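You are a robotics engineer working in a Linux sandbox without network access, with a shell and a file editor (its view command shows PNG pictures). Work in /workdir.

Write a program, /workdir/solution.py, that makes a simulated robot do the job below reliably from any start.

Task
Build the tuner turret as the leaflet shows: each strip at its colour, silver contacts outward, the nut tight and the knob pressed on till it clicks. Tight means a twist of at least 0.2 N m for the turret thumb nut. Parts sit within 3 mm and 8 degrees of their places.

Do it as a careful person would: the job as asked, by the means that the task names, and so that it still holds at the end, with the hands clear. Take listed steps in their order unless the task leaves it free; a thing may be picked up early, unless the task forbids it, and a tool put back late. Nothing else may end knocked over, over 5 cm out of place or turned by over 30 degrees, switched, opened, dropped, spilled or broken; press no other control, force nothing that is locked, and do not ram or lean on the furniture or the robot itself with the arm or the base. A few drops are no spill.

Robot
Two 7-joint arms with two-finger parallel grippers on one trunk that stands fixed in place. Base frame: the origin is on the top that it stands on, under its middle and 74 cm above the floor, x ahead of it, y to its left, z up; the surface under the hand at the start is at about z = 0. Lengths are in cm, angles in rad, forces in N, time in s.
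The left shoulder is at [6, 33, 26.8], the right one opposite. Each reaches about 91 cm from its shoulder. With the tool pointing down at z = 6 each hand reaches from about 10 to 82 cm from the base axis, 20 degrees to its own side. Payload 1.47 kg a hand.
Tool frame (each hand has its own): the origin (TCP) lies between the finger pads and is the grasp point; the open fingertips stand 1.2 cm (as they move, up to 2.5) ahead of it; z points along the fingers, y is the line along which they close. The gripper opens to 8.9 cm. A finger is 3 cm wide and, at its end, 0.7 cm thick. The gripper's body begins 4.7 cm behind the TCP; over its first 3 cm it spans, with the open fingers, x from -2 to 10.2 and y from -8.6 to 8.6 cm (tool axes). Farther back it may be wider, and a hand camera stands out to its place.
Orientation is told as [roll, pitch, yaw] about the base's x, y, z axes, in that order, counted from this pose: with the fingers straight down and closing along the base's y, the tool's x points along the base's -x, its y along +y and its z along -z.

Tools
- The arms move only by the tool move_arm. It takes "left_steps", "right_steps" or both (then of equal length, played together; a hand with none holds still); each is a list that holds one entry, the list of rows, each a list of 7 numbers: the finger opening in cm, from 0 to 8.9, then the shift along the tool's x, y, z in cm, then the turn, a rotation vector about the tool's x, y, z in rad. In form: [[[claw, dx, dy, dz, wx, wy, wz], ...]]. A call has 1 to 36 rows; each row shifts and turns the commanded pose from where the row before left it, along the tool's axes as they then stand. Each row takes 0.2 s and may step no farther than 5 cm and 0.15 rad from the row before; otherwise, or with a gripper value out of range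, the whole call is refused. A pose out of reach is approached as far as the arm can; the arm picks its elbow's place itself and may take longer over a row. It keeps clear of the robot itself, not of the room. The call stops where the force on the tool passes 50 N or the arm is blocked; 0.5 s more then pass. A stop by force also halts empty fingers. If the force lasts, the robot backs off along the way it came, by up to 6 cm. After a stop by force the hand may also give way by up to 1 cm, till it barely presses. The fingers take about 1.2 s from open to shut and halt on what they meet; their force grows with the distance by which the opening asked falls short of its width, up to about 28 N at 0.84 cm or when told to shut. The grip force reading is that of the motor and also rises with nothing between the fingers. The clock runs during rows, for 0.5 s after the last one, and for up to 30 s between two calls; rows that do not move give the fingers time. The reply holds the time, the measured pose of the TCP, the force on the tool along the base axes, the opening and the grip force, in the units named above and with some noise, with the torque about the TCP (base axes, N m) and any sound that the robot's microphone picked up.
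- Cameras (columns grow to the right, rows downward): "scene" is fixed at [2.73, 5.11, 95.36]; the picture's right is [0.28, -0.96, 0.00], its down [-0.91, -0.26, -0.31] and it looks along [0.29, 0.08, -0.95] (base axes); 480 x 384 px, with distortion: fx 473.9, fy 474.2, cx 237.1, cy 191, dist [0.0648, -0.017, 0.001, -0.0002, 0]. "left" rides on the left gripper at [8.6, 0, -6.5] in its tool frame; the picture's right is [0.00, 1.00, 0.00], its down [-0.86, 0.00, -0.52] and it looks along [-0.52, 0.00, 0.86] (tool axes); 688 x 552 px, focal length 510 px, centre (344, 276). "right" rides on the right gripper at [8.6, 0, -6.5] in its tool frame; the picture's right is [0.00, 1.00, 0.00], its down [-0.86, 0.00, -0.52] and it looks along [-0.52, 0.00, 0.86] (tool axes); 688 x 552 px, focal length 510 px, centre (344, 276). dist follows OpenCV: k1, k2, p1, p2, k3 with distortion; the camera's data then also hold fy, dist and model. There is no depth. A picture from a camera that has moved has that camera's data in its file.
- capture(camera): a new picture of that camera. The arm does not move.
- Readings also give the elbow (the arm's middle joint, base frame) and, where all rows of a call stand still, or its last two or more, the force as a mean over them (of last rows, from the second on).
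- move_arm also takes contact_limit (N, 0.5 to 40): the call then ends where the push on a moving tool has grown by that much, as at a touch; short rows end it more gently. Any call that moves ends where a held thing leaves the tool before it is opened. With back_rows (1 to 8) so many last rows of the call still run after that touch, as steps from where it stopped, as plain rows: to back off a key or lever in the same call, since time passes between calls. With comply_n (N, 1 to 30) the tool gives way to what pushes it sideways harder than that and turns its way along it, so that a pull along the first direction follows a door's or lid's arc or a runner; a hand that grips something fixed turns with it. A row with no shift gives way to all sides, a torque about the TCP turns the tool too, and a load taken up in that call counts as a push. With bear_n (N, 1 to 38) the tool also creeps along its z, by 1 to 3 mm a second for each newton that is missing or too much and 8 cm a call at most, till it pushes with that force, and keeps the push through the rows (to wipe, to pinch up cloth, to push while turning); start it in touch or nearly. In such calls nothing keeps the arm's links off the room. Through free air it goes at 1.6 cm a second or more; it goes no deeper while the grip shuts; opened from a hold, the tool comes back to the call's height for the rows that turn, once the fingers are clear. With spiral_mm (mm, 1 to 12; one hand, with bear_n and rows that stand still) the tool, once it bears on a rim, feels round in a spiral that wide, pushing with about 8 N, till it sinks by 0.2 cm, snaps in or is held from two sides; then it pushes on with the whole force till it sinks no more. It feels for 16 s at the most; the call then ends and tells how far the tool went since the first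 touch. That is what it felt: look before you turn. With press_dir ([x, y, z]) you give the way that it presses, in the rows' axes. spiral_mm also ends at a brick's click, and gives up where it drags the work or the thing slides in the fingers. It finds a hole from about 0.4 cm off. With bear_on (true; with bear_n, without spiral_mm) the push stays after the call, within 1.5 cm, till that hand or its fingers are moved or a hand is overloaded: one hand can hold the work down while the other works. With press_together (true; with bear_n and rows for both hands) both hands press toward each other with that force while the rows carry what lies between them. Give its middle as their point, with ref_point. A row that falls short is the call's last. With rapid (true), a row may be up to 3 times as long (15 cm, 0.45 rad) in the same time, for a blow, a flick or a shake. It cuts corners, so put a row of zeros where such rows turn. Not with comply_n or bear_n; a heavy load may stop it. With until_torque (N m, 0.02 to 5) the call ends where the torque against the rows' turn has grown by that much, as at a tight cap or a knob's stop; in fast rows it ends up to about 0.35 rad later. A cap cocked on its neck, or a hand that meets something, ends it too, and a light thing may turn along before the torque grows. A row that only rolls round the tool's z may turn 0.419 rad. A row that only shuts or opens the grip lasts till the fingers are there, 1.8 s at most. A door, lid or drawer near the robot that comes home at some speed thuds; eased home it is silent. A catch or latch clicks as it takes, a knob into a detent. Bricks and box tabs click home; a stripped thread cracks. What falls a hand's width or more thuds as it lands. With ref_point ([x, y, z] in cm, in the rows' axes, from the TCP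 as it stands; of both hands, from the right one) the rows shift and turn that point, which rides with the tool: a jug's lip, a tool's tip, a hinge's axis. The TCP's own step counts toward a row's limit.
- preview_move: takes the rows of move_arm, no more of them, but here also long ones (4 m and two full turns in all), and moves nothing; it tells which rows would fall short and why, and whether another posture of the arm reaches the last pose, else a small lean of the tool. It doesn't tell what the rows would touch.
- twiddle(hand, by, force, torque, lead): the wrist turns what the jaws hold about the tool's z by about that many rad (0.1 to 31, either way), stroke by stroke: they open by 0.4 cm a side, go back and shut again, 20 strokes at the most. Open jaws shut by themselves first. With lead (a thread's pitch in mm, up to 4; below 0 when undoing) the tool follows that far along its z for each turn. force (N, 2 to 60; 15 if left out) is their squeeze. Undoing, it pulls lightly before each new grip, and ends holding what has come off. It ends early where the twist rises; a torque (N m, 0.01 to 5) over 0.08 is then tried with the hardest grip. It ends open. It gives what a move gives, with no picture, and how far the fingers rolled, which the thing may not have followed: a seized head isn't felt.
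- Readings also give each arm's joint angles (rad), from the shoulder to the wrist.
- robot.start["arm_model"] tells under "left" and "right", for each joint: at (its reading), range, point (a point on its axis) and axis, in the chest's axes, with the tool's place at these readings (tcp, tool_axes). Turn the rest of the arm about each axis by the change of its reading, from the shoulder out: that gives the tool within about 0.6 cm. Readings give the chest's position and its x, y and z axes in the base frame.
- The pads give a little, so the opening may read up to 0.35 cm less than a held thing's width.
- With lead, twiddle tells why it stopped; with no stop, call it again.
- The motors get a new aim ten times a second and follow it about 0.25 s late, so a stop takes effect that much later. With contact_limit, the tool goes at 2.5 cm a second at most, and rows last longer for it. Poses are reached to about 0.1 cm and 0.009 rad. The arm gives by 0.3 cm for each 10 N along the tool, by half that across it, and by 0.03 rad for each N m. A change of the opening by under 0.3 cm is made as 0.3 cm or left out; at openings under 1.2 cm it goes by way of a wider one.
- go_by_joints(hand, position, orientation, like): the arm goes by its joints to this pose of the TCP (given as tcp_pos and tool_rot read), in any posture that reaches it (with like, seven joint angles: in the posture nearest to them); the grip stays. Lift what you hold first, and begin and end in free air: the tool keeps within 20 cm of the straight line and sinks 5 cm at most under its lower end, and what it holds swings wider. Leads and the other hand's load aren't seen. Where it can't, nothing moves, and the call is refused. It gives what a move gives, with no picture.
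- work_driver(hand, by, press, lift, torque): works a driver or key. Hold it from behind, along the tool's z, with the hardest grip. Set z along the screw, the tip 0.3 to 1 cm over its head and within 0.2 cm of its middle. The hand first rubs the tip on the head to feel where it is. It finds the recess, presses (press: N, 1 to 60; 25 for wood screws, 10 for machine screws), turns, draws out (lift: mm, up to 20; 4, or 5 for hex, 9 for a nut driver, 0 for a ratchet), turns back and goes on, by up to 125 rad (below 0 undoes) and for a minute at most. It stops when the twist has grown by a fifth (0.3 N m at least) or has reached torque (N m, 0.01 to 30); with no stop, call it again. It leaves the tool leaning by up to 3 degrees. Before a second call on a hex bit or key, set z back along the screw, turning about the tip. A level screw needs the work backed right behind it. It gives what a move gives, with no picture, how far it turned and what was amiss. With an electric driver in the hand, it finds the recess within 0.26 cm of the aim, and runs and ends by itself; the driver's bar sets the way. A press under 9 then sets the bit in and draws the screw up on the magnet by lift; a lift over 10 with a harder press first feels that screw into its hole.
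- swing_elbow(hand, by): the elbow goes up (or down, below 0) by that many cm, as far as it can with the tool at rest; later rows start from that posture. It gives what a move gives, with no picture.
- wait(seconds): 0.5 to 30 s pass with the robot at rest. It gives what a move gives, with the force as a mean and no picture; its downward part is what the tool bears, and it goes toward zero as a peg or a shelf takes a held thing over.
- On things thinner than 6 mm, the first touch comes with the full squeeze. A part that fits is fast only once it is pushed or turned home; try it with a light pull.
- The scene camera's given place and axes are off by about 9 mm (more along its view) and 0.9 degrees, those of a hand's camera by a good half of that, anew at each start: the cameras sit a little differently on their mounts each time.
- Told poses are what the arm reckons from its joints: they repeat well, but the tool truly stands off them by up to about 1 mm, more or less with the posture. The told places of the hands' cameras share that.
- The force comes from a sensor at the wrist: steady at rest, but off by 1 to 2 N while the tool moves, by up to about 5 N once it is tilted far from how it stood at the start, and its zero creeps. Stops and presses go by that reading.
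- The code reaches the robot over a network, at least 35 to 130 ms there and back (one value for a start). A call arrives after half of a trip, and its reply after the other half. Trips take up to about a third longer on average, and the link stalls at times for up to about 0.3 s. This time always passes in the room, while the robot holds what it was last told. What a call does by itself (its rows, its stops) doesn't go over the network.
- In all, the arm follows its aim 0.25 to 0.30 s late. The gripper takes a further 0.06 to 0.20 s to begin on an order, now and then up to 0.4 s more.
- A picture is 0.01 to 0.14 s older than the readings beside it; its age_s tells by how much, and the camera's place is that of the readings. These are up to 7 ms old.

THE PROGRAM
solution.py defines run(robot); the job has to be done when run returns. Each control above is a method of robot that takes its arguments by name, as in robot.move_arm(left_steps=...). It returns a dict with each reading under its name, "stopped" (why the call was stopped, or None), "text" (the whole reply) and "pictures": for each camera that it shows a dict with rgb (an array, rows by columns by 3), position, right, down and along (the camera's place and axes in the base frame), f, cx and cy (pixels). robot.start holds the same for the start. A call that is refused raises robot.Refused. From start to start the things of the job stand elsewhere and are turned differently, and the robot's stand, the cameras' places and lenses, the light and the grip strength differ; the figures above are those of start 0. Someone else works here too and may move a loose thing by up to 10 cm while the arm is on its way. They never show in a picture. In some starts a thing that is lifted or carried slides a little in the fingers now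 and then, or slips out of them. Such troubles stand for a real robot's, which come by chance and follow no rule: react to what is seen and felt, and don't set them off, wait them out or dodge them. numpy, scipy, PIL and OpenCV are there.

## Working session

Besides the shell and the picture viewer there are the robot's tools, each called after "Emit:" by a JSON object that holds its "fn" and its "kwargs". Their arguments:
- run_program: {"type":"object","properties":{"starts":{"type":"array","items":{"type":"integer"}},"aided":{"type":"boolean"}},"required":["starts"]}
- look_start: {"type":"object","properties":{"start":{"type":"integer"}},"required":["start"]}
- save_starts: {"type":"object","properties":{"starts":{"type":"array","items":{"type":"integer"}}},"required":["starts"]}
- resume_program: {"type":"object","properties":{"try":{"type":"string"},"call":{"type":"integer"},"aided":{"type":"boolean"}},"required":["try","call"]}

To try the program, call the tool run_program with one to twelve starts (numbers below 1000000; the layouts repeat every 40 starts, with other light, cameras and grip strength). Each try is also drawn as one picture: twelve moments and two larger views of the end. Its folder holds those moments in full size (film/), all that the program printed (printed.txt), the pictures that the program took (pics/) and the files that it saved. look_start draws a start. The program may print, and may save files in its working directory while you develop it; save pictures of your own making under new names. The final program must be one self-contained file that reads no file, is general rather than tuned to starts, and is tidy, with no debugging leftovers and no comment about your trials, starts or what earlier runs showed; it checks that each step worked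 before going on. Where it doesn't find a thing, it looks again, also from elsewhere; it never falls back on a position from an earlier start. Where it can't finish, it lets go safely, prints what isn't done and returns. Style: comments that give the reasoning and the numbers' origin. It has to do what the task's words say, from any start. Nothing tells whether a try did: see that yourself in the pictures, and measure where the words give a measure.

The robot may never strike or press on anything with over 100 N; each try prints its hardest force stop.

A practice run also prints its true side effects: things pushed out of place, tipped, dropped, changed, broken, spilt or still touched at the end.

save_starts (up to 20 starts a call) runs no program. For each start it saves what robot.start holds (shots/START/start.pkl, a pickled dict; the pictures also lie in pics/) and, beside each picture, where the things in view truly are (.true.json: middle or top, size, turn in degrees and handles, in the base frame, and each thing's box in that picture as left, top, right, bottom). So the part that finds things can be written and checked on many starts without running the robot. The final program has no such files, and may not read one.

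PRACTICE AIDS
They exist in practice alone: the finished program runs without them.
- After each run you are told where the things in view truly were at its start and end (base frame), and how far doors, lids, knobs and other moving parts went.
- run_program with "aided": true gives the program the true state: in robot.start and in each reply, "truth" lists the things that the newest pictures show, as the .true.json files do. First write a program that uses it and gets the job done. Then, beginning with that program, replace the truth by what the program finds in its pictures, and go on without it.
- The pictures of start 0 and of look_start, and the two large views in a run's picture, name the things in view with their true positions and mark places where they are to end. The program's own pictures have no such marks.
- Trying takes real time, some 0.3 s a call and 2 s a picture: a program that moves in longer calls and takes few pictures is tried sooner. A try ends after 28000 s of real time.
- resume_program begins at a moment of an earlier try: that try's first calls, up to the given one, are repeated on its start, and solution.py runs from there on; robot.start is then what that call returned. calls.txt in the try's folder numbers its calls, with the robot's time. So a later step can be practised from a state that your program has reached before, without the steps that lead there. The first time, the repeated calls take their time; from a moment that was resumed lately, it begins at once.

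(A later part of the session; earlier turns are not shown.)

```bash
cd /workdir && ls runs | tail -8 && for d in runs/046_*; do echo == $d; grep -h "^DROP\|^SEEK\|^stray\|^STRAY\|^rake\|^BEFORE\|^AFTER\|^SETBACK\|^TROUBLE\|^facing" $d/log.txt | cut -c1-200 | tail -40; done
```

```text
045_start164
045_start165
045_start166
045_start167
045_start168
046_start170
046_start171
046_start173
== runs/046_start170
stray tries [(1.22, 0, [21.74, -2.17, 2.14, 4.7, 0.68], False), (1.21, 0, [21.54, -1.83, 2.19, 5.32, 0.72], False), (1.19, 0, [21.82, -2.31, 2.1, -0.17, 0.0], False)]
SEEK retaining plate 3 [21.74, -2.17, 2.14] 3
stray tries [(1.35, 0, [22.13, 2.4, 9.02, 1.81, 0.37], False), (1.33, 0, [22.0, 0.86, 8.71, 4.72, 1.84], False), (1.3, 0, [22.34, 2.2, 9.12, 1.16, 0.36], False)]
SEEK retaining plate 6 [22.01, -3.01, 2.0] 3
stray tries [(1.04, 0, [21.61, -2.25, 1.67, 4.99, 0.73], False), (0.98, 0, [21.96, -2.39, 1.69, 3.9, 0.56], False), (0.97, 0, [21.81, -2.18, 2.19, 5.58, 0.51], False)]
SEEK retaining plate 18 [44.2, 11.65, 2.0] 3
stray tries [(2.42, 0, [32.35, -1.02, 0.7, -0.43, 3.14], False), (1.64, 0, [32.32, -0.99, 0.7, 0.86, 0.0], False), (1.34, 0, [27.94, 2.3, 4.4, 3.14, 1.57], False)]
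SEEK retaining plate 3 [32.35, -1.02, 0.7] 2
stray tries [(1.71, 0, [32.33, -0.98, 0.7, -0.13, 3.14], False), (1.04, 0, [29.13, 0.51, 3.0, 5.59, 1.57], False), (1.02, 0, [28.44, 0.65, 3.21, 0.4, 0.39], False)]
STRAY retaining plate score 1.71 side 0 hole False [32.33 -0.98  0.7  -0.13  3.14] err [0.03 0.02 0.  ] tilt 180 180
BEFORE ([32.3, -1.0, 0.7], 180) drum [22.01  2.99  3.15]
rake right (np.float64(4.71238898038469), np.float64(4.71238898038469)) [ 3.46 -2.    0.  ]
AFTER ([32.3, -1.0, 0.7], 180)
SEEK retaining plate 18 [32.33, -0.98, 2.0] 3
stray tries [(2.15, 0, [32.29, -0.98, 0.7, -0.06, 3.14], False), (1.53, 0, [32.26, -0.94, 1.96, -0.89, -0.07], False), (1.13, 0, [17.3, 0.35, 2.1, 0.05, 0.0], False)]
SEEK retaining plate 3 [32.29, -0.98, 0.7] 2
stray tries [(1.06, 0, [28.33, 0.87, 2.95, 4.73, 2.54], False), (1.0, 0, [28.67, 0.77, 2.86, 1.99, 0.46], False), (0.99, 0, [29.25, 0.24, 3.0, -0.05, 1.57], False)]
SEEK retaining plate 6 [28.01, 2.99, 2.0] 3
stray tries [(1.84, 0, [32.58, -0.85, 1.67, 0.49, 3.09], False), (1.79, 0, [32.34, -0.97, 1.78, 0.17, 0.03], False), (1.42, 0, [22.95, 2.94, 8.48, -0.22, 2.96], False)]
SEEK retaining plate 3 [32.58, -0.85, 1.67] 3
stray tries [(1.2, 0, [31.57, -1.44, 0.24, 3.27, 2.68], False), (1.06, 0, [32.41, -1.03, 1.76, 0.01, 0.11], False), (1.01, 0, [31.73, -1.8, 0.7, 0.18, 0.0], False)]
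SEEK retaining plate 6 [22.01, 8.99, 2.0] 3
stray tries [(1.19, 0, [27.24, 3.3, 2.28, 0.19, 0.86], False), (1.07, 0, [26.97, 3.23, 2.42, 0.73, 0.63], False), (1.03, 0, [25.69, 7.66, 2.1, 0.03, 0.0], False)]
SEEK retaining plate 3 [27.24, 3.3, 2.28] 3
stray tries [(1.54, 0, [23.39, 2.71, 8.15, 5.97, 2.85], False), (1.46, 0, [23.16, 2.12, 8.11, 5.32, 2.77], False), (1.41, 0, [23.98, 2.31, 8.36, 5.7, 1.87], False)]
SEEK retaining plate 6 [16.01, 2.99, 2.0] 3
stray tries [(1.2, 0, [21.65, -2.17, 2.26, 4.73, 0.68], False), (1.2, 0, [21.49, -1.85, 2.25, 5.32, 0.75], False), (1.19, 0, [21.81, -2.32, 2.1, -0.42, 0.0], False)]
SEEK retaining plate 3 [21.65, -2.17, 2.26] 3
stray tries [(1.37, 0, [22.14, 2.3, 8.99, 1.81, 0.31], False), (1.36, 0, [21.62, 1.01, 8.28, 4.76, 1.86], False), (1.31, 0, [22.61, 1.51, 8.19, 5.3, 1.72], False)]
SEEK retaining plate 6 [22.01, -3.01, 2.0] 3
stray tries [(1.04, 0, [22.29, -2.21, 1.68, 4.87, 0.74], False), (1.02, 0, [21.73, -2.19, 1.7, 7.89, 2.37], False), (0.99, 0, [24.21, -1.32, 2.51, 5.08, 0.49], False)]
SEEK retaining plate 18 [43.33, 18.07, 2.0] 3
stray tries [(1.21, 0, [34.37, 0.94, 3.0, 0.62, 1.57], False), (1.2, 0, [34.72, 0.05, 3.0, 0.15, 1.57], False), (1.14, 0, [33.19, -1.52, 0.7, -0.13, 0.0], False)]
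SEEK retaining plate 3 [34.37, 0.94, 3.0] 3
stray tries [(2.37, 0, [32.3, -1.01, 0.7, 0.02, 3.14], False), (1.72, 0, [32.28, -1.01, 1.87, -0.12, -0.04], False), (1.55, 0, [32.25, -0.99, 1.72, 3.05, 2.7], False)]
STRAY retaining plate score 2.37 side 0 hole False [32.3  -1.01  0.7   0.02  3.14] err [ 0.   -0.01  0.  ] tilt 180 180
BEFORE ([32.3, -1.0, 0.7], 180) drum [22.01  2.99  3.15]
rake right (np.float64(5.235987755982989), np.float64(3.9269908169872414)) [ 3.46 -2.    0.  ]
AFTER ([32.3, -1.0, 0.7], 180)
TROUBLE time cap
== runs/046_start171
BEFORE ([30.4, 19.2, 0.7], 180) drum [27.01  7.98  3.14]
rake left (np.float64(4.1887902047863905), np.float64(0.7853981633974483)) [ 3.46 -2.    0.  ]
AFTER ([30.0, 19.2, 0.7], 180)
SEEK retaining plate 18 [30.37, 19.13, 2.0] 3
stray tries [(1.55, 0, [30.04, 19.25, 1.64, 7.86, 2.78], False), (1.49, 0, [30.06, 19.09, 1.95, 5.11, 0.09], False), (1.27, 0, [12.69, 29.79, 4.5, -0.25, 1.58], False)]
SEEK retaining plate 3 [30.04, 19.25, 1.64] 3
stray tries [(0.91, 0, [34.06, 23.45, 7.84, 0.83, 1.74], False), (0.83, 0, [29.72, 16.79, 0.7, 0.7, 0.0], False), (0.83, 0, [33.56, 22.86, 7.61, 2.25, 1.56], False)]
SEEK retaining plate 6 [33.01, 7.98, 2.0] 3
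stray tries [(1.18, 0, [27.54, 2.78, 1.7, 4.08, 0.52], False), (1.16, 0, [27.2, 2.93, 1.81, 4.81, 0.69], False), (1.14, 0, [27.07, 2.8, 1.83, 5.35, 0.7], False)]
SEEK retaining plate 3 [27.54, 2.78, 1.7] 3
stray tries [(1.36, 0, [27.43, 7.43, 8.69, 1.96, 0.46], False), (1.34, 0, [27.3, 6.9, 9.44, 2.29, 0.29], False), (1.34, 0, [27.48, 7.11, 9.02, 1.64, 0.42], False)]
SEEK retaining plate 6 [27.01, 13.98, 2.0] 3
stray tries [(2.33, 0, [29.94, 19.15, 0.7, -0.56, 3.14], False), (1.9, 0, [30.0, 19.4, 1.6, 8.03, 2.99], False), (1.7, 0, [29.97, 19.09, 1.85, 4.82, 0.05], False)]
SEEK retaining plate 3 [29.94, 19.15, 0.7] 3
stray tries [(1.06, 0, [30.69, 15.03, 3.0, 2.22, 1.57], False), (0.97, 0, [31.13, 15.53, 3.0, 1.55, 1.57], False), (0.95, 0, [33.18, 22.59, 6.0, 0.86, 1.57], False)]
SEEK retaining plate 6 [21.01, 7.98, 2.0] 3
stray tries [(1.18, 0, [26.24, 3.01, 2.69, 5.29, 0.79], False), (1.16, 0, [26.79, 2.62, 2.05, 4.58, 0.71], False), (1.16, 0, [26.5, 2.81, 2.38, 5.13, 0.69], False)]
SEEK retaining plate 3 [26.24, 3.01, 2.69] 3
stray tries [(1.42, 0, [26.68, 7.53, 8.42, 3.1, 2.79], False), (1.34, 0, [27.39, 7.47, 8.8, 2.07, 0.35], False), (1.3, 0, [27.45, 7.58, 9.22, 3.14, 0.27], False)]
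SEEK retaining plate 6 [27.01, 1.98, 2.0] 3
stray tries [(1.08, 0, [26.82, 1.82, 2.1, 0.02, 0.0], False), (1.07, 0, [27.21, 1.8, 2.02, 3.47, 0.53], False), (1.04, 0, [29.48, 2.96, 2.45, 4.88, 0.7], False)]
SEEK retaining plate 18 [41.37, 38.18, 2.0] 2
stray tries [(1.17, 0, [31.91, 19.89, 4.06, 0.0, 2.95], False), (1.17, 0, [31.76, 19.91, 3.82, 7.12, 2.96], False), (1.15, 0, [36.91, 21.24, 12.65, 5.87, 2.66], False)]
SEEK retaining plate 3 [31.91, 19.89, 4.06] 3
stray tries [(1.11, 0, [29.67, 19.67, 1.18, 7.84, 2.77], False), (1.05, 0, [29.48, 18.56, 0.7, 1.71, 3.14], False), (1.0, 0, [34.6, 23.56, 7.92, 0.94, 1.77], False)]
SEEK retaining plate 18 [19.37, 38.18, 2.0] 2
stray tries [(1.73, 0, [29.69, 18.97, 0.7, 1.26, 3.14], False), (1.34, 0, [29.63, 18.44, 0.7, 0.37, 0.0], False), (1.27, 0, [28.11, 20.94, 3.0, 2.39, 1.57], False)]
SEEK retaining plate 3 [29.69, 18.97, 0.7] 3
stray tries [(1.1, 0, [33.09, 22.66, 6.0, 0.9, 1.57], False), (1.04, 0, [32.86, 22.71, 6.0, 1.53, 1.57], False), (0.93, 0, [33.5, 21.55, 5.43, 7.91, 2.75], False)]
SEEK retaining plate 18 [8.37, 19.13, 2.0] 3
stray tries [(1.24, 0, [-1.47, 33.7, 0.64, 4.96, 2.74], False), (1.23, 0, [-1.26, 34.22, 1.86, 2.4, 0.45], False), (1.23, 0, [-1.17, 34.5, 2.06, 3.51, 0.52], False)]
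SEEK retaining plate 3 [-1.47, 33.7, 0.64] 2
stray tries [(1.62, 0, [-0.66, 30.86, 4.2, 3.9, 1.57], False), (1.56, 0, [0.2, 32.58, 1.9, 0.43, 3.14], False), (1.5, 0, [0.08, 32.3, 1.9, 0.14, 3.14], False)]
SEEK retaining plate 18 [19.37, 0.08, 2.0] 3
stray tries [(1.19, 0, [27.17, 2.13, 2.1, 0.06, 0.0], False), (1.18, 0, [29.69, 2.92, 2.1, -0.39, 3.14], False), (1.15, 0, [29.66, 3.19, 1.8, 5.21, 0.57], False)]
SEEK retaining plate 3 [27.17, 2.13, 2.1] 3
stray tries [(1.45, 0, [27.17, 5.87, 8.74, 4.68, 2.02], False), (1.41, 0, [27.36, 6.78, 9.19, 1.84, 0.47], False), (1.36, 0, [27.4, 6.58, 9.3, 0.98, 0.29], False)]
SEEK retaining plate 18 [41.37, 0.08, 2.0] 3
stray tries [(1.53, 0, [27.61, 7.04, 8.11, 4.73, 2.78], False), (1.5, 0, [27.88, 7.18, 8.11, -0.83, 2.81], False), (1.47, 0, [27.46, 7.41, 9.32, 1.82, 0.32], False)]
TROUBLE time cap
== runs/046_start173
stray tries [(1.15, 0, [29.91, 32.8, 2.1, 0.04, 3.14], False), (1.15, 0, [29.87, 32.95, 2.1, 0.17, 0.0], False), (1.11, 0, [27.63, 22.77, 2.1, -0.0, 0.0], False)]
SEEK retaining plate 3 [29.91, 32.8, 2.1] 3
stray tries [(1.5, 0, [29.14, 28.88, 8.75, 0.1, 2.88], False), (1.41, 0, [28.57, 28.2, 9.5, 4.75, 0.27], False), (1.4, 0, [28.48, 29.37, 8.39, 0.59, 1.98], False)]
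SEEK retaining plate 6 [33.0, 28.01, 2.0] 3
stray tries [(1.24, 0, [27.45, 22.84, 2.49, 4.77, 0.85], False), (1.22, 0, [27.95, 22.81, 2.23, 4.33, 0.75], False), (1.15, 0, [32.68, 27.14, 4.4, 3.01, 1.57], False)]
SEEK retaining plate 3 [27.45, 22.84, 2.49] 3
stray tries [(1.36, 0, [27.24, 26.68, 9.39, 1.94, 0.55], False), (1.34, 0, [26.84, 26.58, 8.14, 4.67, 2.84], False), (1.33, 0, [28.11, 26.12, 8.81, 5.28, 1.96], False)]
SEEK retaining plate 6 [27.0, 34.01, 2.0] 3
stray tries [(1.47, 0, [27.58, 27.92, 8.25, -0.34, 2.96], False), (1.47, 0, [27.52, 28.25, 8.14, 7.6, 2.76], False), (1.41, 0, [27.31, 27.27, 8.93, -0.01, 0.35], False)]
SEEK retaining plate 3 [27.58, 27.92, 8.25] 3
stray tries [(1.38, 0, [26.35, 27.98, 8.19, 3.02, 2.65], False), (1.25, 0, [26.49, 27.81, 8.79, -0.08, 0.41], False), (1.25, 0, [26.53, 28.32, 8.19, 8.79, 2.68], False)]
SEEK retaining plate 6 [21.0, 28.01, 2.0] 3
stray tries [(1.51, 0, [26.54, 27.74, 8.26, 2.88, 2.77], False), (1.43, 0, [26.5, 27.56, 8.23, 3.59, 2.61], False), (1.42, 0, [27.46, 27.72, 8.17, 1.62, 0.49], False)]
SEEK retaining plate 3 [26.54, 27.74, 8.26] 3
stray tries []
SEEK retaining plate 6 [27.0, 22.01, 2.0] 3
stray tries [(1.14, 0, [25.53, 24.79, 13.05, 1.49, 1.61], False), (1.12, 0, [25.56, 24.46, 10.94, 4.68, 1.67], False), (1.11, 0, [26.71, 21.73, 4.4, 4.01, 1.57], False)]
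SEEK retaining plate 3 [25.53, 24.79, 13.05] 3
stray tries [(1.22, 0, [27.38, 22.72, 1.89, 4.03, 0.66], False), (1.16, 0, [27.16, 22.88, 1.84, 4.68, 0.64], False), (1.14, 0, [27.23, 22.92, 2.56, 5.17, 0.63], False)]
SEEK retaining plate 18 [39.15, 34.0, 2.0] 3
stray tries [(1.26, 0, [30.99, 24.04, 2.1, -0.06, 0.0], False), (1.24, 0, [31.72, 25.61, 2.1, -0.12, 0.0], False), (1.2, 0, [31.91, 25.89, 1.67, 5.53, 0.48], False)]
SEEK retaining plate 3 [30.99, 24.04, 2.1] 3
stray tries [(1.4, 0, [28.15, 27.44, 8.12, 6.29, 2.84], False), (1.4, 0, [27.69, 27.24, 9.06, 1.92, 0.47], False), (1.39, 0, [27.86, 27.3, 9.43, 3.14, 0.31], False)]
SEEK retaining plate 18 [28.15, 53.05, 2.0] 3
stray tries [(1.15, 0, [17.32, 40.98, 11.13, 5.85, 1.67], False), (1.14, 0, [17.31, 41.24, 11.01, -0.21, 1.74], False), (1.08, 0, [18.31, 35.88, 3.0, 1.53, 1.57], False)]
SEEK retaining plate 3 [17.32, 40.98, 11.13] 3
stray tries [(1.05, 0, [17.62, 44.37, 6.0, 3.26, 1.57], False), (0.97, 0, [17.3, 36.92, 13.13, 0.35, 1.94], False), (0.96, 0, [18.25, 44.07, 6.0, -0.1, 1.57], False)]
SEEK retaining plate 18 [6.15, 53.05, 2.0] 3
stray tries [(1.15, 0, [11.57, 37.0, 6.27, 3.13, 1.55], False), (1.13, 0, [0.41, 34.45, 4.85, 6.86, 2.67], False), (1.11, 0, [0.39, 34.15, 5.94, 5.43, 1.22], False)]
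SEEK retaining plate 3 [11.57, 37.0, 6.27] 3
stray tries [(1.11, 0, [11.48, 33.87, 2.63, 0.01, 0.88], False), (1.02, 0, [8.83, 37.68, 1.94, 1.03, 0.83], False), (0.99, 0, [9.08, 37.85, 1.9, 0.11, 3.14], False)]
SEEK retaining plate 18 [-4.85, 34.0, 2.0] 3
stray tries [(1.26, 0, [-0.7, 31.23, 4.2, 4.69, 1.57], False), (1.26, 0, [-0.88, 32.42, 4.2, 3.78, 1.57], False), (1.23, 0, [-0.32, 32.65, 4.2, 5.43, 1.57], False)]
SEEK retaining plate 3 [-0.7, 31.23, 4.2] 2
stray tries [(1.34, 0, [-0.74, 33.64, 2.64, 2.26, 0.55], False), (1.25, 0, [-0.51, 32.6, 3.04, 2.13, 0.31], False), (1.23, 0, [-0.15, 33.31, 1.9, -0.05, 3.14], False)]
SEEK retaining plate 18 [6.15, 14.95, 2.0] 3
stray tries [(1.09, 0, [17.06, 31.7, 4.46, 1.54, 1.88], False), (1.08, 0, [16.95, 30.92, 4.34, -0.4, 3.32], False), (1.05, 0, [22.24, 25.3, 1.68, 3.07, 0.45], False)]
SEEK retaining plate 18 [28.15, 14.95, 2.0] 3
stray tries [(1.8, 0, [17.36, 33.42, 1.88, 7.59, 2.7], False), (1.67, 0, [17.2, 33.44, 2.16, 4.82, 0.44], False)]
TROUBLE time cap
```

```bash
cd /workdir && wc -l src/*.py && cat dev/final.py && cat dev/x_near.py
```

```text
    67 src/a_head.py
   113 src/b_arm.py
   163 src/c_room.py
   202 src/d_view.py
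   424 src/e_find.py
   298 src/e_more.py
   225 src/f_rig.py
   799 src/g_task.py
  2291 total
"""python dev/final.py: joins src/*.py into solution.py without the development calls"""
import glob,re,ast
text='\n\n\n'.join(open(f).read().strip('\n') for f in sorted(glob.glob('/workdir/src/*.py')))+'\n'
text=re.sub(r'(?m)^ *(log|keep|tag|compare|compare_stray)\(.*\n','',text)
text=text.replace(' as refusal:',':')
ast.parse(text)
open('/workdir/solution.py','w').write(text)
def run(robot):
    job=Job(robot); rig=job.rig; job.prepare()
    rng=np.random.default_rng(int(abs(sum(robot.start['right_tcp_pos']))*100+job.block[0]*1000))
    fetch=job.fetch; rake=job.rake; look_round=job.look_round; T=[0]
    def raking(thing,sighting,solids):
        t=truth_of(thing,TRUTH); log('BEFORE',t and (t['centre'],t['tilt']),'drum',job.drum)
        rake(thing,sighting,solids)
        rig.look(rig.busy); t=truth_of(thing,TRUTH); log('AFTER',t and (t['centre'],t['tilt']))
    job.rake=raking
    def capped(*a):
        if rig.now['time_s']>T[0]+650: raise Trouble('time cap')
        return look_round(*a)
    job.look_round=capped
    def dropping(thing):
        job.fetch=fetch
        hold=fetch(thing); hand=hold.hand
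        for _ in range(6):
            spot=at_height(job.drum,CARRY)+(rng.uniform(4.4,5.2)+thing.radius*0.6)*heading(rng.uniform(0,2*PI))
            if rig.travel([rig.stops([hand],{yaw:[hold.tool_pose(spot,yaw)] for yaw in rng.permutation(YAWS)[:4]})]): break
        spot=hold.underside(rig.pose(hand)); del rig.holds[hand]
        rig.rows(hand,[[thing.width+1,*(rng.normal(size=2)*0.15),0,*(rng.normal(size=3)*0.02)]])
        tag('drop'+thing.name.split()[0]); log('DROP',thing.name,spot); T[0]=rig.now['time_s']
        raise Slip(thing,spot)
    k=rng.integers(3)
    for thing in job.strips[:3]+PARTS:
        tag(thing.name); T[0]=rig.now['time_s']
        if thing in PARTS or thing.slot==k: job.fetch=dropping
        try:
            job.fit(thing); log('FITTED',thing.name,rig.now['time_s'])
            job.done.append(thing)
        except Trouble as e:
            log('TROUBLE',e); print(thing.name,e)
            for hold in list(rig.holds.values()): del rig.holds[hold.hand]
            rig.grip(rig.busy,5.0); rig.rise(rig.busy)
            if thing in PARTS: break
        rig.shunned.clear()
```

```bash
cd /workdir && sed -n 1,420p src/g_task.py
```

```text
# ---------------------------------------------------------------------------------------------
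# The job.
# ---------------------------------------------------------------------------------------------

FINGER = 2.5                # the fingertips stand this far ahead of the TCP when nearly shut
CARRY = TRAVEL_FLOOR + 0.5  # height of a carried thing's underside
SLOT_RADIUS = 3.3           # from the spindle to the middle of a seated strip's head
YAWS = np.arange(12) * PI / 6
# Close to its own column an arm only gets there with the hand leaning.
PITCHES = ((0.0,), (-0.17, 0.17), (-0.3, 0.3), (-0.45, 0.45), (-0.6, 0.6))
# Before they are screwed or pressed home, these two rest higher than their seats.
REST = {NUT: 14.0, KNOB: 14.95}
EARLY = 1.2                 # a strip is let go this far over the bottom of a socket, and slides down the rest
TIGHT = 0.27                # N m; the task asks for 0.2, and the pads slip on the nut at about 0.33


def grasp_pose(thing, place, yaw, pitch):
    """The tool pose that holds the thing at this place.

    A leaning finger, 3 cm wide, dips one corner; the low parts are taken near that corner."""
    R = tool_axes(yaw, pitch)
    x = np.clip(-3 * pitch, -0.9, 0.9) if isinstance(thing, Part) else 0.0
    return place + (thing.tips + (1.5 - abs(x)) * abs(np.sin(pitch))) * UP - R @ [x, 0, FINGER], R


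def approach(thing, yaw, pitch):
    """The way to a thing on the bench, for 1 cm up: along the fingers, which gets under the mast's beam.
    Only a strip has to leave its socket straight up."""
    along = tool_axes(yaw, pitch)[:, 2]
    return along / along[2] if isinstance(thing, Part) else UP


def way_down(place, way_up=UP):
    """Places on a straight line from carrying height to this one."""
    return [place + height * way_up for height in np.linspace(CARRY - place[2], 0, 4)]


def descent(thing, place, yaw, pitch, way_up=UP):
    return [grasp_pose(thing, point, yaw, pitch) for point in way_down(place, way_up)]


def release(thing, place):
    """Where a thing is let go that is to end up at this place."""
    return place + EARLY * UP if isinstance(thing, Strip) else place


def strip_ways(strip, pose, side, solids):
    """The ways (cost, thing, its frame, tool pose) to take a strip that lies or leans: those that can stand it up, with
    the fingers at its head and pointing toward its foot, and those that can lay it flat, the best first."""
    middle, R, standing, laying = pose[:3], stray_axes(pose, side), [], []
    for tool, grip, lack, skew in stray_grips(StripShape, middle, R, solids):
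        along, width = tool[1][:, 2], StripShape.grips[grip].width
        lean, slant = np.arccos(np.clip([-along[2], -along @ R[:, 2]], -1, 1))
        if grip < 2 and not skew and slant < 1.35:
            standing.append(((lean ** 2 + slant ** 2) / 2 + lack, strip, (middle - 3.4 * R[:, 2], R), tool))
        if abs(slant - PI / 2) < 0.9:
            up = np.cross(R[:, 2], np.cross(R[:, 2], along)) / np.sin(slant)
            under = min(-0.6, ((tool[0] - middle + finger_points(width) @ tool[1].T) @ up).min())
            frame = middle + under * up, np.c_[R[:, 2], np.cross(up, R[:, 2]), up]
            laying.append((lean ** 2 + lack + 2 * skew + 0.1 * grip - under / 2, Thing(strip.name, 1.2, 3.4, width, 0, 0), frame, tool))
    return standing, sorted(laying, key=lambda way: way[0])


def part_ways(part, pose, solids):
    """The ways to take a part and set it down more upright, the best first. The hand leans one way to take it and the
    other to let it go, which turns it by up to 115 degrees. From within 75 degrees a disc topples upright; nut and
    knob may need a second turn."""
    shape, middle, R, ways = PartShape(part), pose[:3], stray_axes(pose, 0), []
    hull = np.vstack([circle(radius, z, 24)[0] for radius, *ends in shape.body for z in ends])
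    for (place, axes), grip, lack, _ in stray_grips(shape, middle, R, solids):
        width = shape.grips[grip].width
        balls = hand_balls(width + 1.0)
        balls = balls[balls[:, 2] < -3]
        if (place[2] + balls[:, :3] @ axes[2] - balls[:, 3]).min() < 1.1:
            continue
        # For each lean of the hand at the end: which way is up, the part's tilt, and how far it has to fall.
        leans = np.arange(-1.1, 1.5, 0.03)
        ups = np.c_[np.sin(leans), 0 * leans, -np.cos(leans)] @ axes.T
        tilts = np.arccos(np.clip(abs(ups @ R[:, 2]) if part is COLLAR else ups @ R[:, 2], -1, 1))
        lowest = ((hull @ R.T) @ ups.T).min(0)
        under = np.min([lowest, ((place - middle + finger_points(width) @ axes.T) @ ups.T).min(0) - 0.1,
                        ((place - middle + balls[:, :3] @ axes.T) @ ups.T - balls[:, 3:]).min(0) - 1.5], 0)
        costs = 1.5 * tilts + 8 * np.maximum(tilts - 1.15, 0) + 0.3 * (lowest - under) + 0.1 * leans ** 2
        k = np.where(lowest - under < 3.5, costs, np.inf).argmin()
        frame = middle + under[k] * ups[k], np.c_[np.cross(axes[:, 1], ups[k]), axes[:, 1], ups[k]]
        cost = costs[k] + lack + 0.3 * np.arccos(-axes[2, 2]) ** 2
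        ways.append((cost, Thing(part.name, -2 * under[k], part.radius, width, 0, 0), frame, (place, axes)))
    ways.sort(key=lambda way: way[0])
    return [(cost - ways[0][0], *way) for cost, *way in ways if cost < ways[0][0] + AWKWARD]


class Hold:
    """How a thing sits in a hand: its underside and its axes in the tool's frame."""

    def __init__(self, thing, hand, tool, frame):
        self.thing, self.hand = thing, hand
        self.offset, self.axes = (frame[0] - tool[0]) @ tool[1], tool[1].T @ frame[1]

    def tool_pose(self, place, yaw):
        R = turn(2, yaw) @ self.axes.T
        return place - R @ self.offset, R

    def underside(self, tool):
        return tool[0] + tool[1] @ self.offset

    def balls(self):
        points = np.vstack([circle(self.thing.radius, z, 4)[0] for z in np.arange(0.4, self.thing.height, 2)])
        return np.c_[self.offset + points @ self.axes.T, np.full(len(points), 0.4)]


class Job:
    def __init__(self, robot):
        self.rig = Rig(robot)
        self.strips = [Strip(slot) for slot in range(12)]
        self.drum = self.block = None       # x, y and yaw
        self.sockets = None                 # the one that each strip stands in
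        self.drums = {}                     # the drum as each calibrated arm reckons it, up to 0.2 cm apart
        self.views = []                     # of the whole bench
        self.done = []

    # ----- Getting to know the bench -----

    def look_at(self, target, distance, yaws, slant, hands=None):
        """A picture of `target` toward one of these yaws, or None if no hand gets there."""
        rig, claw = self.rig, None if self.rig.holds else 8.9
        distance = max(distance, (TRAVEL_FLOOR + 11 - target[2]) / np.cos(slant))   # the fingertips are 11 cm under the camera at most
        stop = rig.travel((rig.stops(hands or self.drums or HANDS,
                                     {(yaw, spin): [look_pose(target, distance, yaw, slant, spin)]
                                      for yaw in yaws for spin in spins}, claw, cost=spins[-1])
                           for spins in ((0.0,), (-0.8, 0.8), (-1.6, 1.6), (-2.6, 2.6))), claw)
        return stop and rig.look(stop.hand)

    def more_views(self):
        """Yields pictures of the bench piece by piece, for a thing that hasn't been found yet."""
        for x in (22, 6, 38):
            for y in self.rig.wall - np.array([46, 68, 24]):
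                view = self.look_at(np.array([x, y, 0]), 40, YAWS, 0.25)
                if view:
                    yield view

    def find(self, name, finder):
        """What the finder makes of the pictures of the bench; more are taken until it succeeds."""
        for extra in chain([[]], ([view] for view in self.more_views())):
            self.views += extra
            found = finder(self.views)
            if found is not None:
                return found
        raise Trouble(f"the {name} wasn't found")

    def survey(self):
        """Pictures of the whole bench. The left hand goes farther out for as long as the wall turns out to be farther off."""
        def scan(hand, y):
            self.views += filter(None, [self.look_at(np.array([26, y, 0]), 48, (0.5, -0.5, 0, PI / 2, -PI / 2), 0.0, [hand])])

        rig, first, reached = self.rig, self.rig.view("left", self.rig.robot.start["pictures"]["left"]), 0
        rig.wall = find_wall([first])
        scan("right", -12)
        scan("right", 14)
        while rig.wall > reached + 4:
            reached = rig.wall
            scan("left", min(reached - 20, 48))
            rig.wall = find_wall([first] + self.views)
        log("wall", reached, rig.wall)

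    def prepare(self):
        rig = self.rig
        tag("survey")
        self.survey()
        self.drum = self.find("drum", find_drum)
        # The leaflet stands behind the drum, where the fingers may have hidden its edge so far.
        for y in self.drum[1] + np.array([0, -15, 15]):
            self.views += filter(None, [self.look_at(np.array([42, y, 0]), 45, (0.0, 0.5, -0.5), 0.35)])
            leaflets = find_leaflets(*bench_map(self.views))
            log("leaflets", [(s.place, s.half, s.axes[1, 0].round(2)) for s in leaflets])
            if leaflets:
                rig.solids = {f"leaflet {k}": solid for k, solid in enumerate(leaflets)}
                break
        # Other jobs stand to the right, with a leaflet each and a picture tube 20 cm tall.
        rig.solids["neighbours"] = Solid(self.drum[:2] + [40, -100], LEAFLET_TOP, half=(46, 50))
        tag("cal")
        for hand in HANDS:
            self.calibrate(hand)
        if not self.drums:
            raise Trouble("no camera made out the drum")
        self.place_drum(self.drum)
        self.block = self.find("block of strips", lambda views: find_block(views, rig.wall))
        tag("block")
        self.read_block()
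        for part in PARTS:
            if not self.search(part, self.views):
                raise Trouble(f"the {part.name} wasn't found")

    def calibrate(self, hand):
        """Looks at the drum from all round, with the tool upright as it will be at work."""
        rig, views = self.rig, []
        stops = rig.stops([hand], {k: [(at_height(self.drum, 21.5) + 2 * heading(yaw), tool_axes(yaw))]
                                   for k, yaw in enumerate(YAWS)}, 6.0)
        sides = np.unique([stop.choice for stop in stops if stop.cost < AWKWARD])
        for count in (4, 3) if len(sides) >= 4 else ():
            for side in sides[np.linspace(4 - count, len(sides), count, endpoint=False).astype(int)]:
                if rig.travel([[stop for stop in stops if stop.choice == side]], 6.0):
                    views.append(rig.look(hand))
            # A view from straight above tells a shift of the camera from a tilt.
            if rig.travel([rig.stops([hand], {(yaw, side): [look_pose(at_height(self.drum, 0) + side * heading(yaw + PI / 2), 30, yaw)]
                                              for yaw in YAWS[sides] for side in (-5, 5)}, 6.0)], 6.0):
                views.append(rig.look(hand))
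            drum, support = calibrate(views, self.drum) if len(views) >= 4 else (None, 0)
            if support > 0.5:
                self.drum = self.drums[hand] = drum
                return

    def place_drum(self, drum):
        self.drum, self.drums = drum, {hand: own + drum - self.drum for hand, own in self.drums.items()}
        self.rig.solids.update(spindle=Solid(drum, SPINDLE_TOP, radius=0.3, gap=0.0), drum=Solid(drum, 9.7, radius=4.5),
                               base=Solid(drum, 1.4, half=(6.8, 6.8), yaw=drum[2]))

    def spindle(self, hand):
        """The spindle's x and y as the hand sees them from where it is, which takes out the arm's own error.
        If the drum has been moved, it is found anew instead, and the hand has to come again."""
        centre, there = sight_drum(self.rig.look(hand), self.drums[hand], PLATE in self.done)
        if there:
            return centre
        looks = (self.look_at(at_height(self.drum, 2), 42, YAWS[k:k + 3], 0.3, [hand]) for k in (0, 4, 8))
        views = list(filter(None, looks))
        drum = trace_drum(views, self.drum) if views else None
        if drum is None:
            raise Trouble("the drum isn't where it was")
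        self.place_drum(self.drum + drum - self.drums[hand])
        return None

    def read_block(self):
        """Looks at the strips twice, from their front or back, so that no glare falsifies a colour."""
        sides = self.block[2] + np.array([0, PI])
        looks = (self.look_at(at_height(self.block, 5), 30, sides + offset, CAMERA_TILT) for offset in (0.25, -0.25, 0.0, 0.4, -0.4))
        views = list(islice(filter(None, looks), 2))
        if not views:
            raise Trouble("the strips can't be seen from close by")
        block = np.mean([align_block(view, self.block) for view in views], 0)
        block, self.sockets = read_block(views, block)
        self.place_block(block)

    def place_block(self, block):
        self.block = block
        self.rig.solids["block"] = Solid(block, HEAD_TOP, half=BLOCK_HALF, yaw=block[2])
        for strip, socket in zip(self.strips, self.sockets):
            strip.place = at_height(block, HEAD_TOP - strip.height) + turn(2, block[2]) @ SOCKETS[socket]
            strip.yaw = block[2]

    def follow_block(self, strip):
        """Looks whether the block, with the strips after this one still in it, has been moved."""
        for distance, slant in ((40, 0.2), (50, 0.0)):
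            view = self.look_at(at_height(self.block, 3), distance, YAWS, slant)
            block = view and find_block([view], self.rig.wall, self.sockets[strip.slot:], self.block[2])
            if block is not None:
                log("block moved by", block - self.block)
                if norm((block - self.block) * [1, 1, 8]) > 0.35:       # else the first, closer looks are the better ones
                    self.place_block(block)
                return

    def search(self, part, views):
        """Finds an upright part in these pictures, else round its last place, else anywhere on the bench.
        Tells whether it was found; other things score up to about 0.5."""
        last = part.place
        gone = [place for other in PARTS[:PARTS.index(part)] for place in other.misses + [other.place]]    # old pictures show them

        def doubt(place):
            # The job's parts are laid out within 33 cm of the drum; a part that was moved is within 10 of where it was.
            astray = abs(place[1] - self.drum[1]) - 33 if last is None else norm(place - last[:2]) - 12
            return np.clip(0.03 * astray, 0, 0.3) + 0.3 * sum(norm(place - spot[:2]) < 1.5 for spot in part.misses + gone)

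        nearby = (self.look_at(last, 36, YAWS[k:k + 4], 0.3) for k in (0, 4, 8) if last is not None)
        best = -1, None, None
        for batch in chain([views], ([view] for view in chain(nearby, self.more_views()) if view)):
            for view in batch:
                for score, place in spot_part(view, part):
                    if score - doubt(place) > best[0]:
                        best = score - doubt(place), at_height(place, 0), view
            if best[0] > 0.62:
                break
        log("search", part.name, best[:2])
        if best[0] > (0.3 if last is None else 0.52):
            _, part.place, part.view = best
        return part.place is not last

    # ----- Taking a thing -----

    def seats(self, thing):
        """Where the thing belongs, and the yaws at which it may be put there."""
        if isinstance(thing, Strip):
            angle = self.drum[2] + SLOT_ANGLES[thing.slot]
            return at_height(self.drum, thing.seat) + SLOT_RADIUS * heading(angle), [angle]
        return at_height(self.drum, thing.seat), YAWS

    def grasps(self, thing, hands, goal, goal_yaws):
        """Yields tiers of stops over the thing from which it can be taken and brought to `goal`."""
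        rig, strip = self.rig, isinstance(thing, Strip)
        # A strip fits between its neighbours only when it is held by its flanks.
        turns = (PI, 0.0) if strip else YAWS
        crowding = {angle: 0.0 if strip else 20 * clutter(thing.view, thing, angle) for angle in turns}
        for pitches in PITCHES:
            tier = []
            for hand, pitch in product(hands, pitches):
                starts = rig.stops([hand], {angle: descent(thing, thing.place, thing.yaw + angle, pitch,
                                                           approach(thing, angle, pitch)) for angle in turns},
                                   thing.width + 1.8, cost=3 * abs(pitch))
                ends = rig.stops([hand] if starts else [],
                                 {angle: descent(thing, goal, goal_yaws[0] + angle, pitch) for angle in turns}, thing.width + 1)
                for start in starts:
                    onward = [end for end in ends if end.choice == start.choice or not strip]
                    if onward:
                        costs = toil(start.posture, np.array([end.posture for end in onward])) + [end.cost for end in onward]
                        tier.append(start._replace(cost=start.cost + costs.min() - 1 + crowding[start.choice],
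                                                   choice=(thing.yaw + start.choice, pitch)))
            yield tier

    def locate(self, thing, view):
        """Corrects the thing's place by a close look."""
        if isinstance(thing, Strip):
            place = find_head(view, thing.place, thing.yaw)
        else:
            place = find_part(view, thing, thing.place)
        if place is None:
            thing.misses.append(thing.place)
            raise Setback(f"the {thing.name} isn't where it was")
        thing.place = at_height(place, thing.place[2])
        compare(thing)

    def take(self, thing, stop):
        """Takes the thing from this stop above it."""
        rig, hand = self.rig, stop.hand
        log("take", thing.name, hand, stop.choice, thing.place)
        rig.way_up = approach(thing, *stop.choice)
        heights = (9.5,) if isinstance(thing, Strip) else (CARRY, 6.0)
        for height in heights if hand in self.drums else ():
            rig.glide(hand, *grasp_pose(thing, thing.place + height * rig.way_up, *stop.choice))
            self.locate(thing, rig.look(hand))
        tool = grasp_pose(thing, thing.place, *stop.choice)
        return self.seize(thing, (thing.place, turn(2, thing.yaw)), stop, tool, 2.5)

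    def seize(self, thing, frame, stop, tool, feel):
        """Goes down to the pose `tool`, the last `feel` cm gently, and lifts the thing whose place and axes are `frame`."""
        rig, hand = self.rig, stop.hand
        rig.glide(hand, tool[0] + feel * rig.way_up, tool[1], claw=max(rig.claw[hand], thing.width + 1.0))
        rig.glide(hand, *tool, step=0.5, contact_limit=6)
        if norm(rig.pose(hand)[0] - tool[0]) > 0.3:
            rig.shunned.append(stop)
            raise Setback(f"the fingers met something over the {thing.name}")
        hold = Hold(thing, hand, rig.aim[hand], frame)
        if abs(rig.grip(hand, 0.0) - thing.width) > 0.3:
            raise Setback(f"the fingers missed the {thing.name}")
        rig.holds[hand] = hold
        rig.rise(hand)
        return hold

    def fetch(self, thing):
        """Takes the thing with a hand that can also fit it."""
        rig, claw = self.rig, thing.width + 1.8
        stop = rig.travel(self.grasps(thing, self.drums, *self.seats(thing)), claw)
        if stop:
            return self.take(thing, stop)
        if isinstance(thing, Part):
            # Either hand may first bring it out to a free spot in the middle, where both get at it.
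            spot, view = self.free_spot(), self.look_at(thing.place, 28, YAWS, 0.35)
            if view:
                self.locate(thing, view)
                stop = rig.travel(self.grasps(thing, HANDS, spot, YAWS), claw)
            if stop:
                self.put_down(self.take(thing, stop), spot, YAWS)
                raise Setback(f"the {thing.name} has to be taken anew")
        raise Trouble(f"no arm reaches the {thing.name}")

    # ----- Putting it somewhere -----

    def carry(self, hold, place, yaws, solids=None):
        """Brings the thing over a place; returns the yaw at which it got there, or None."""
        rig = self.rig
        ways = {yaw: [hold.tool_pose(point, yaw) for point in way_down(place)] for yaw in yaws}
        stop = rig.travel([rig.stops([hold.hand], ways, solids=solids)])
        return stop and stop.choice

    def sink(self, hold, place, yaw, slack):
        """Lowers the thing to a place, feeling for the hole where it sticks; tells whether it got there."""
        rig, hand = self.rig, hold.hand
        rig.glide(hand, *hold.tool_pose(place - 0.3 * UP, yaw), step=0.3, contact_limit=5)
        for feel in ({}, {"spiral_mm": 3}, {"spiral_mm": 3}, None):
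            there = hold.underside(rig.pose(hand))[2] < place[2] + slack
            if there or feel is None:
                return there
            rig.rows(hand, [[0.0, *STILL]] * 3, bear_n=4, press_dir=(-hold.axes[:, 2]).tolist(), **feel)

    def let_go(self, hold):
        self.rig.holds.pop(hold.hand, None)
        self.rig.grip(hold.hand, hold.thing.width + 1.0)
        self.rig.rise(hold.hand)

    def unload(self, hold):
        """Where there is no way on, sets the thing straight down onto whatever is there, and returns that place."""
        rig, tool = self.rig, self.rig.aim[hold.hand]
        rig.glide(hold.hand, tool[0] - hold.underside(tool)[2] * UP, step=0.5, contact_limit=4)
        place = hold.underside(rig.pose(hold.hand))
        self.let_go(hold)
        return place

    def free_spot(self):
        """A place near the middle of the bench with 6 cm of bare bench round it, well off anything tall."""
        free = Litter(self.views).room > 6
        for solid in self.rig.solids.values():
            free &= solid.distance(MAP + 3 * UP) > 9 if solid.top > 3 else True
        if not free.any():
            raise Trouble("there is no free spot on the bench")
        return MAP[free][norm(MAP[free] - [30, 5, 0]).argmin()]

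    def put_back(self, hold):
        if isinstance(hold.thing, Strip):
            self.put_down(hold, hold.thing.place, [hold.thing.yaw])
        else:
            self.put_down(hold, self.free_spot(), YAWS)

    def put_down(self, hold, place, yaws, solids=None):
        """Sets a thing on the bench or a strip into a socket."""
```

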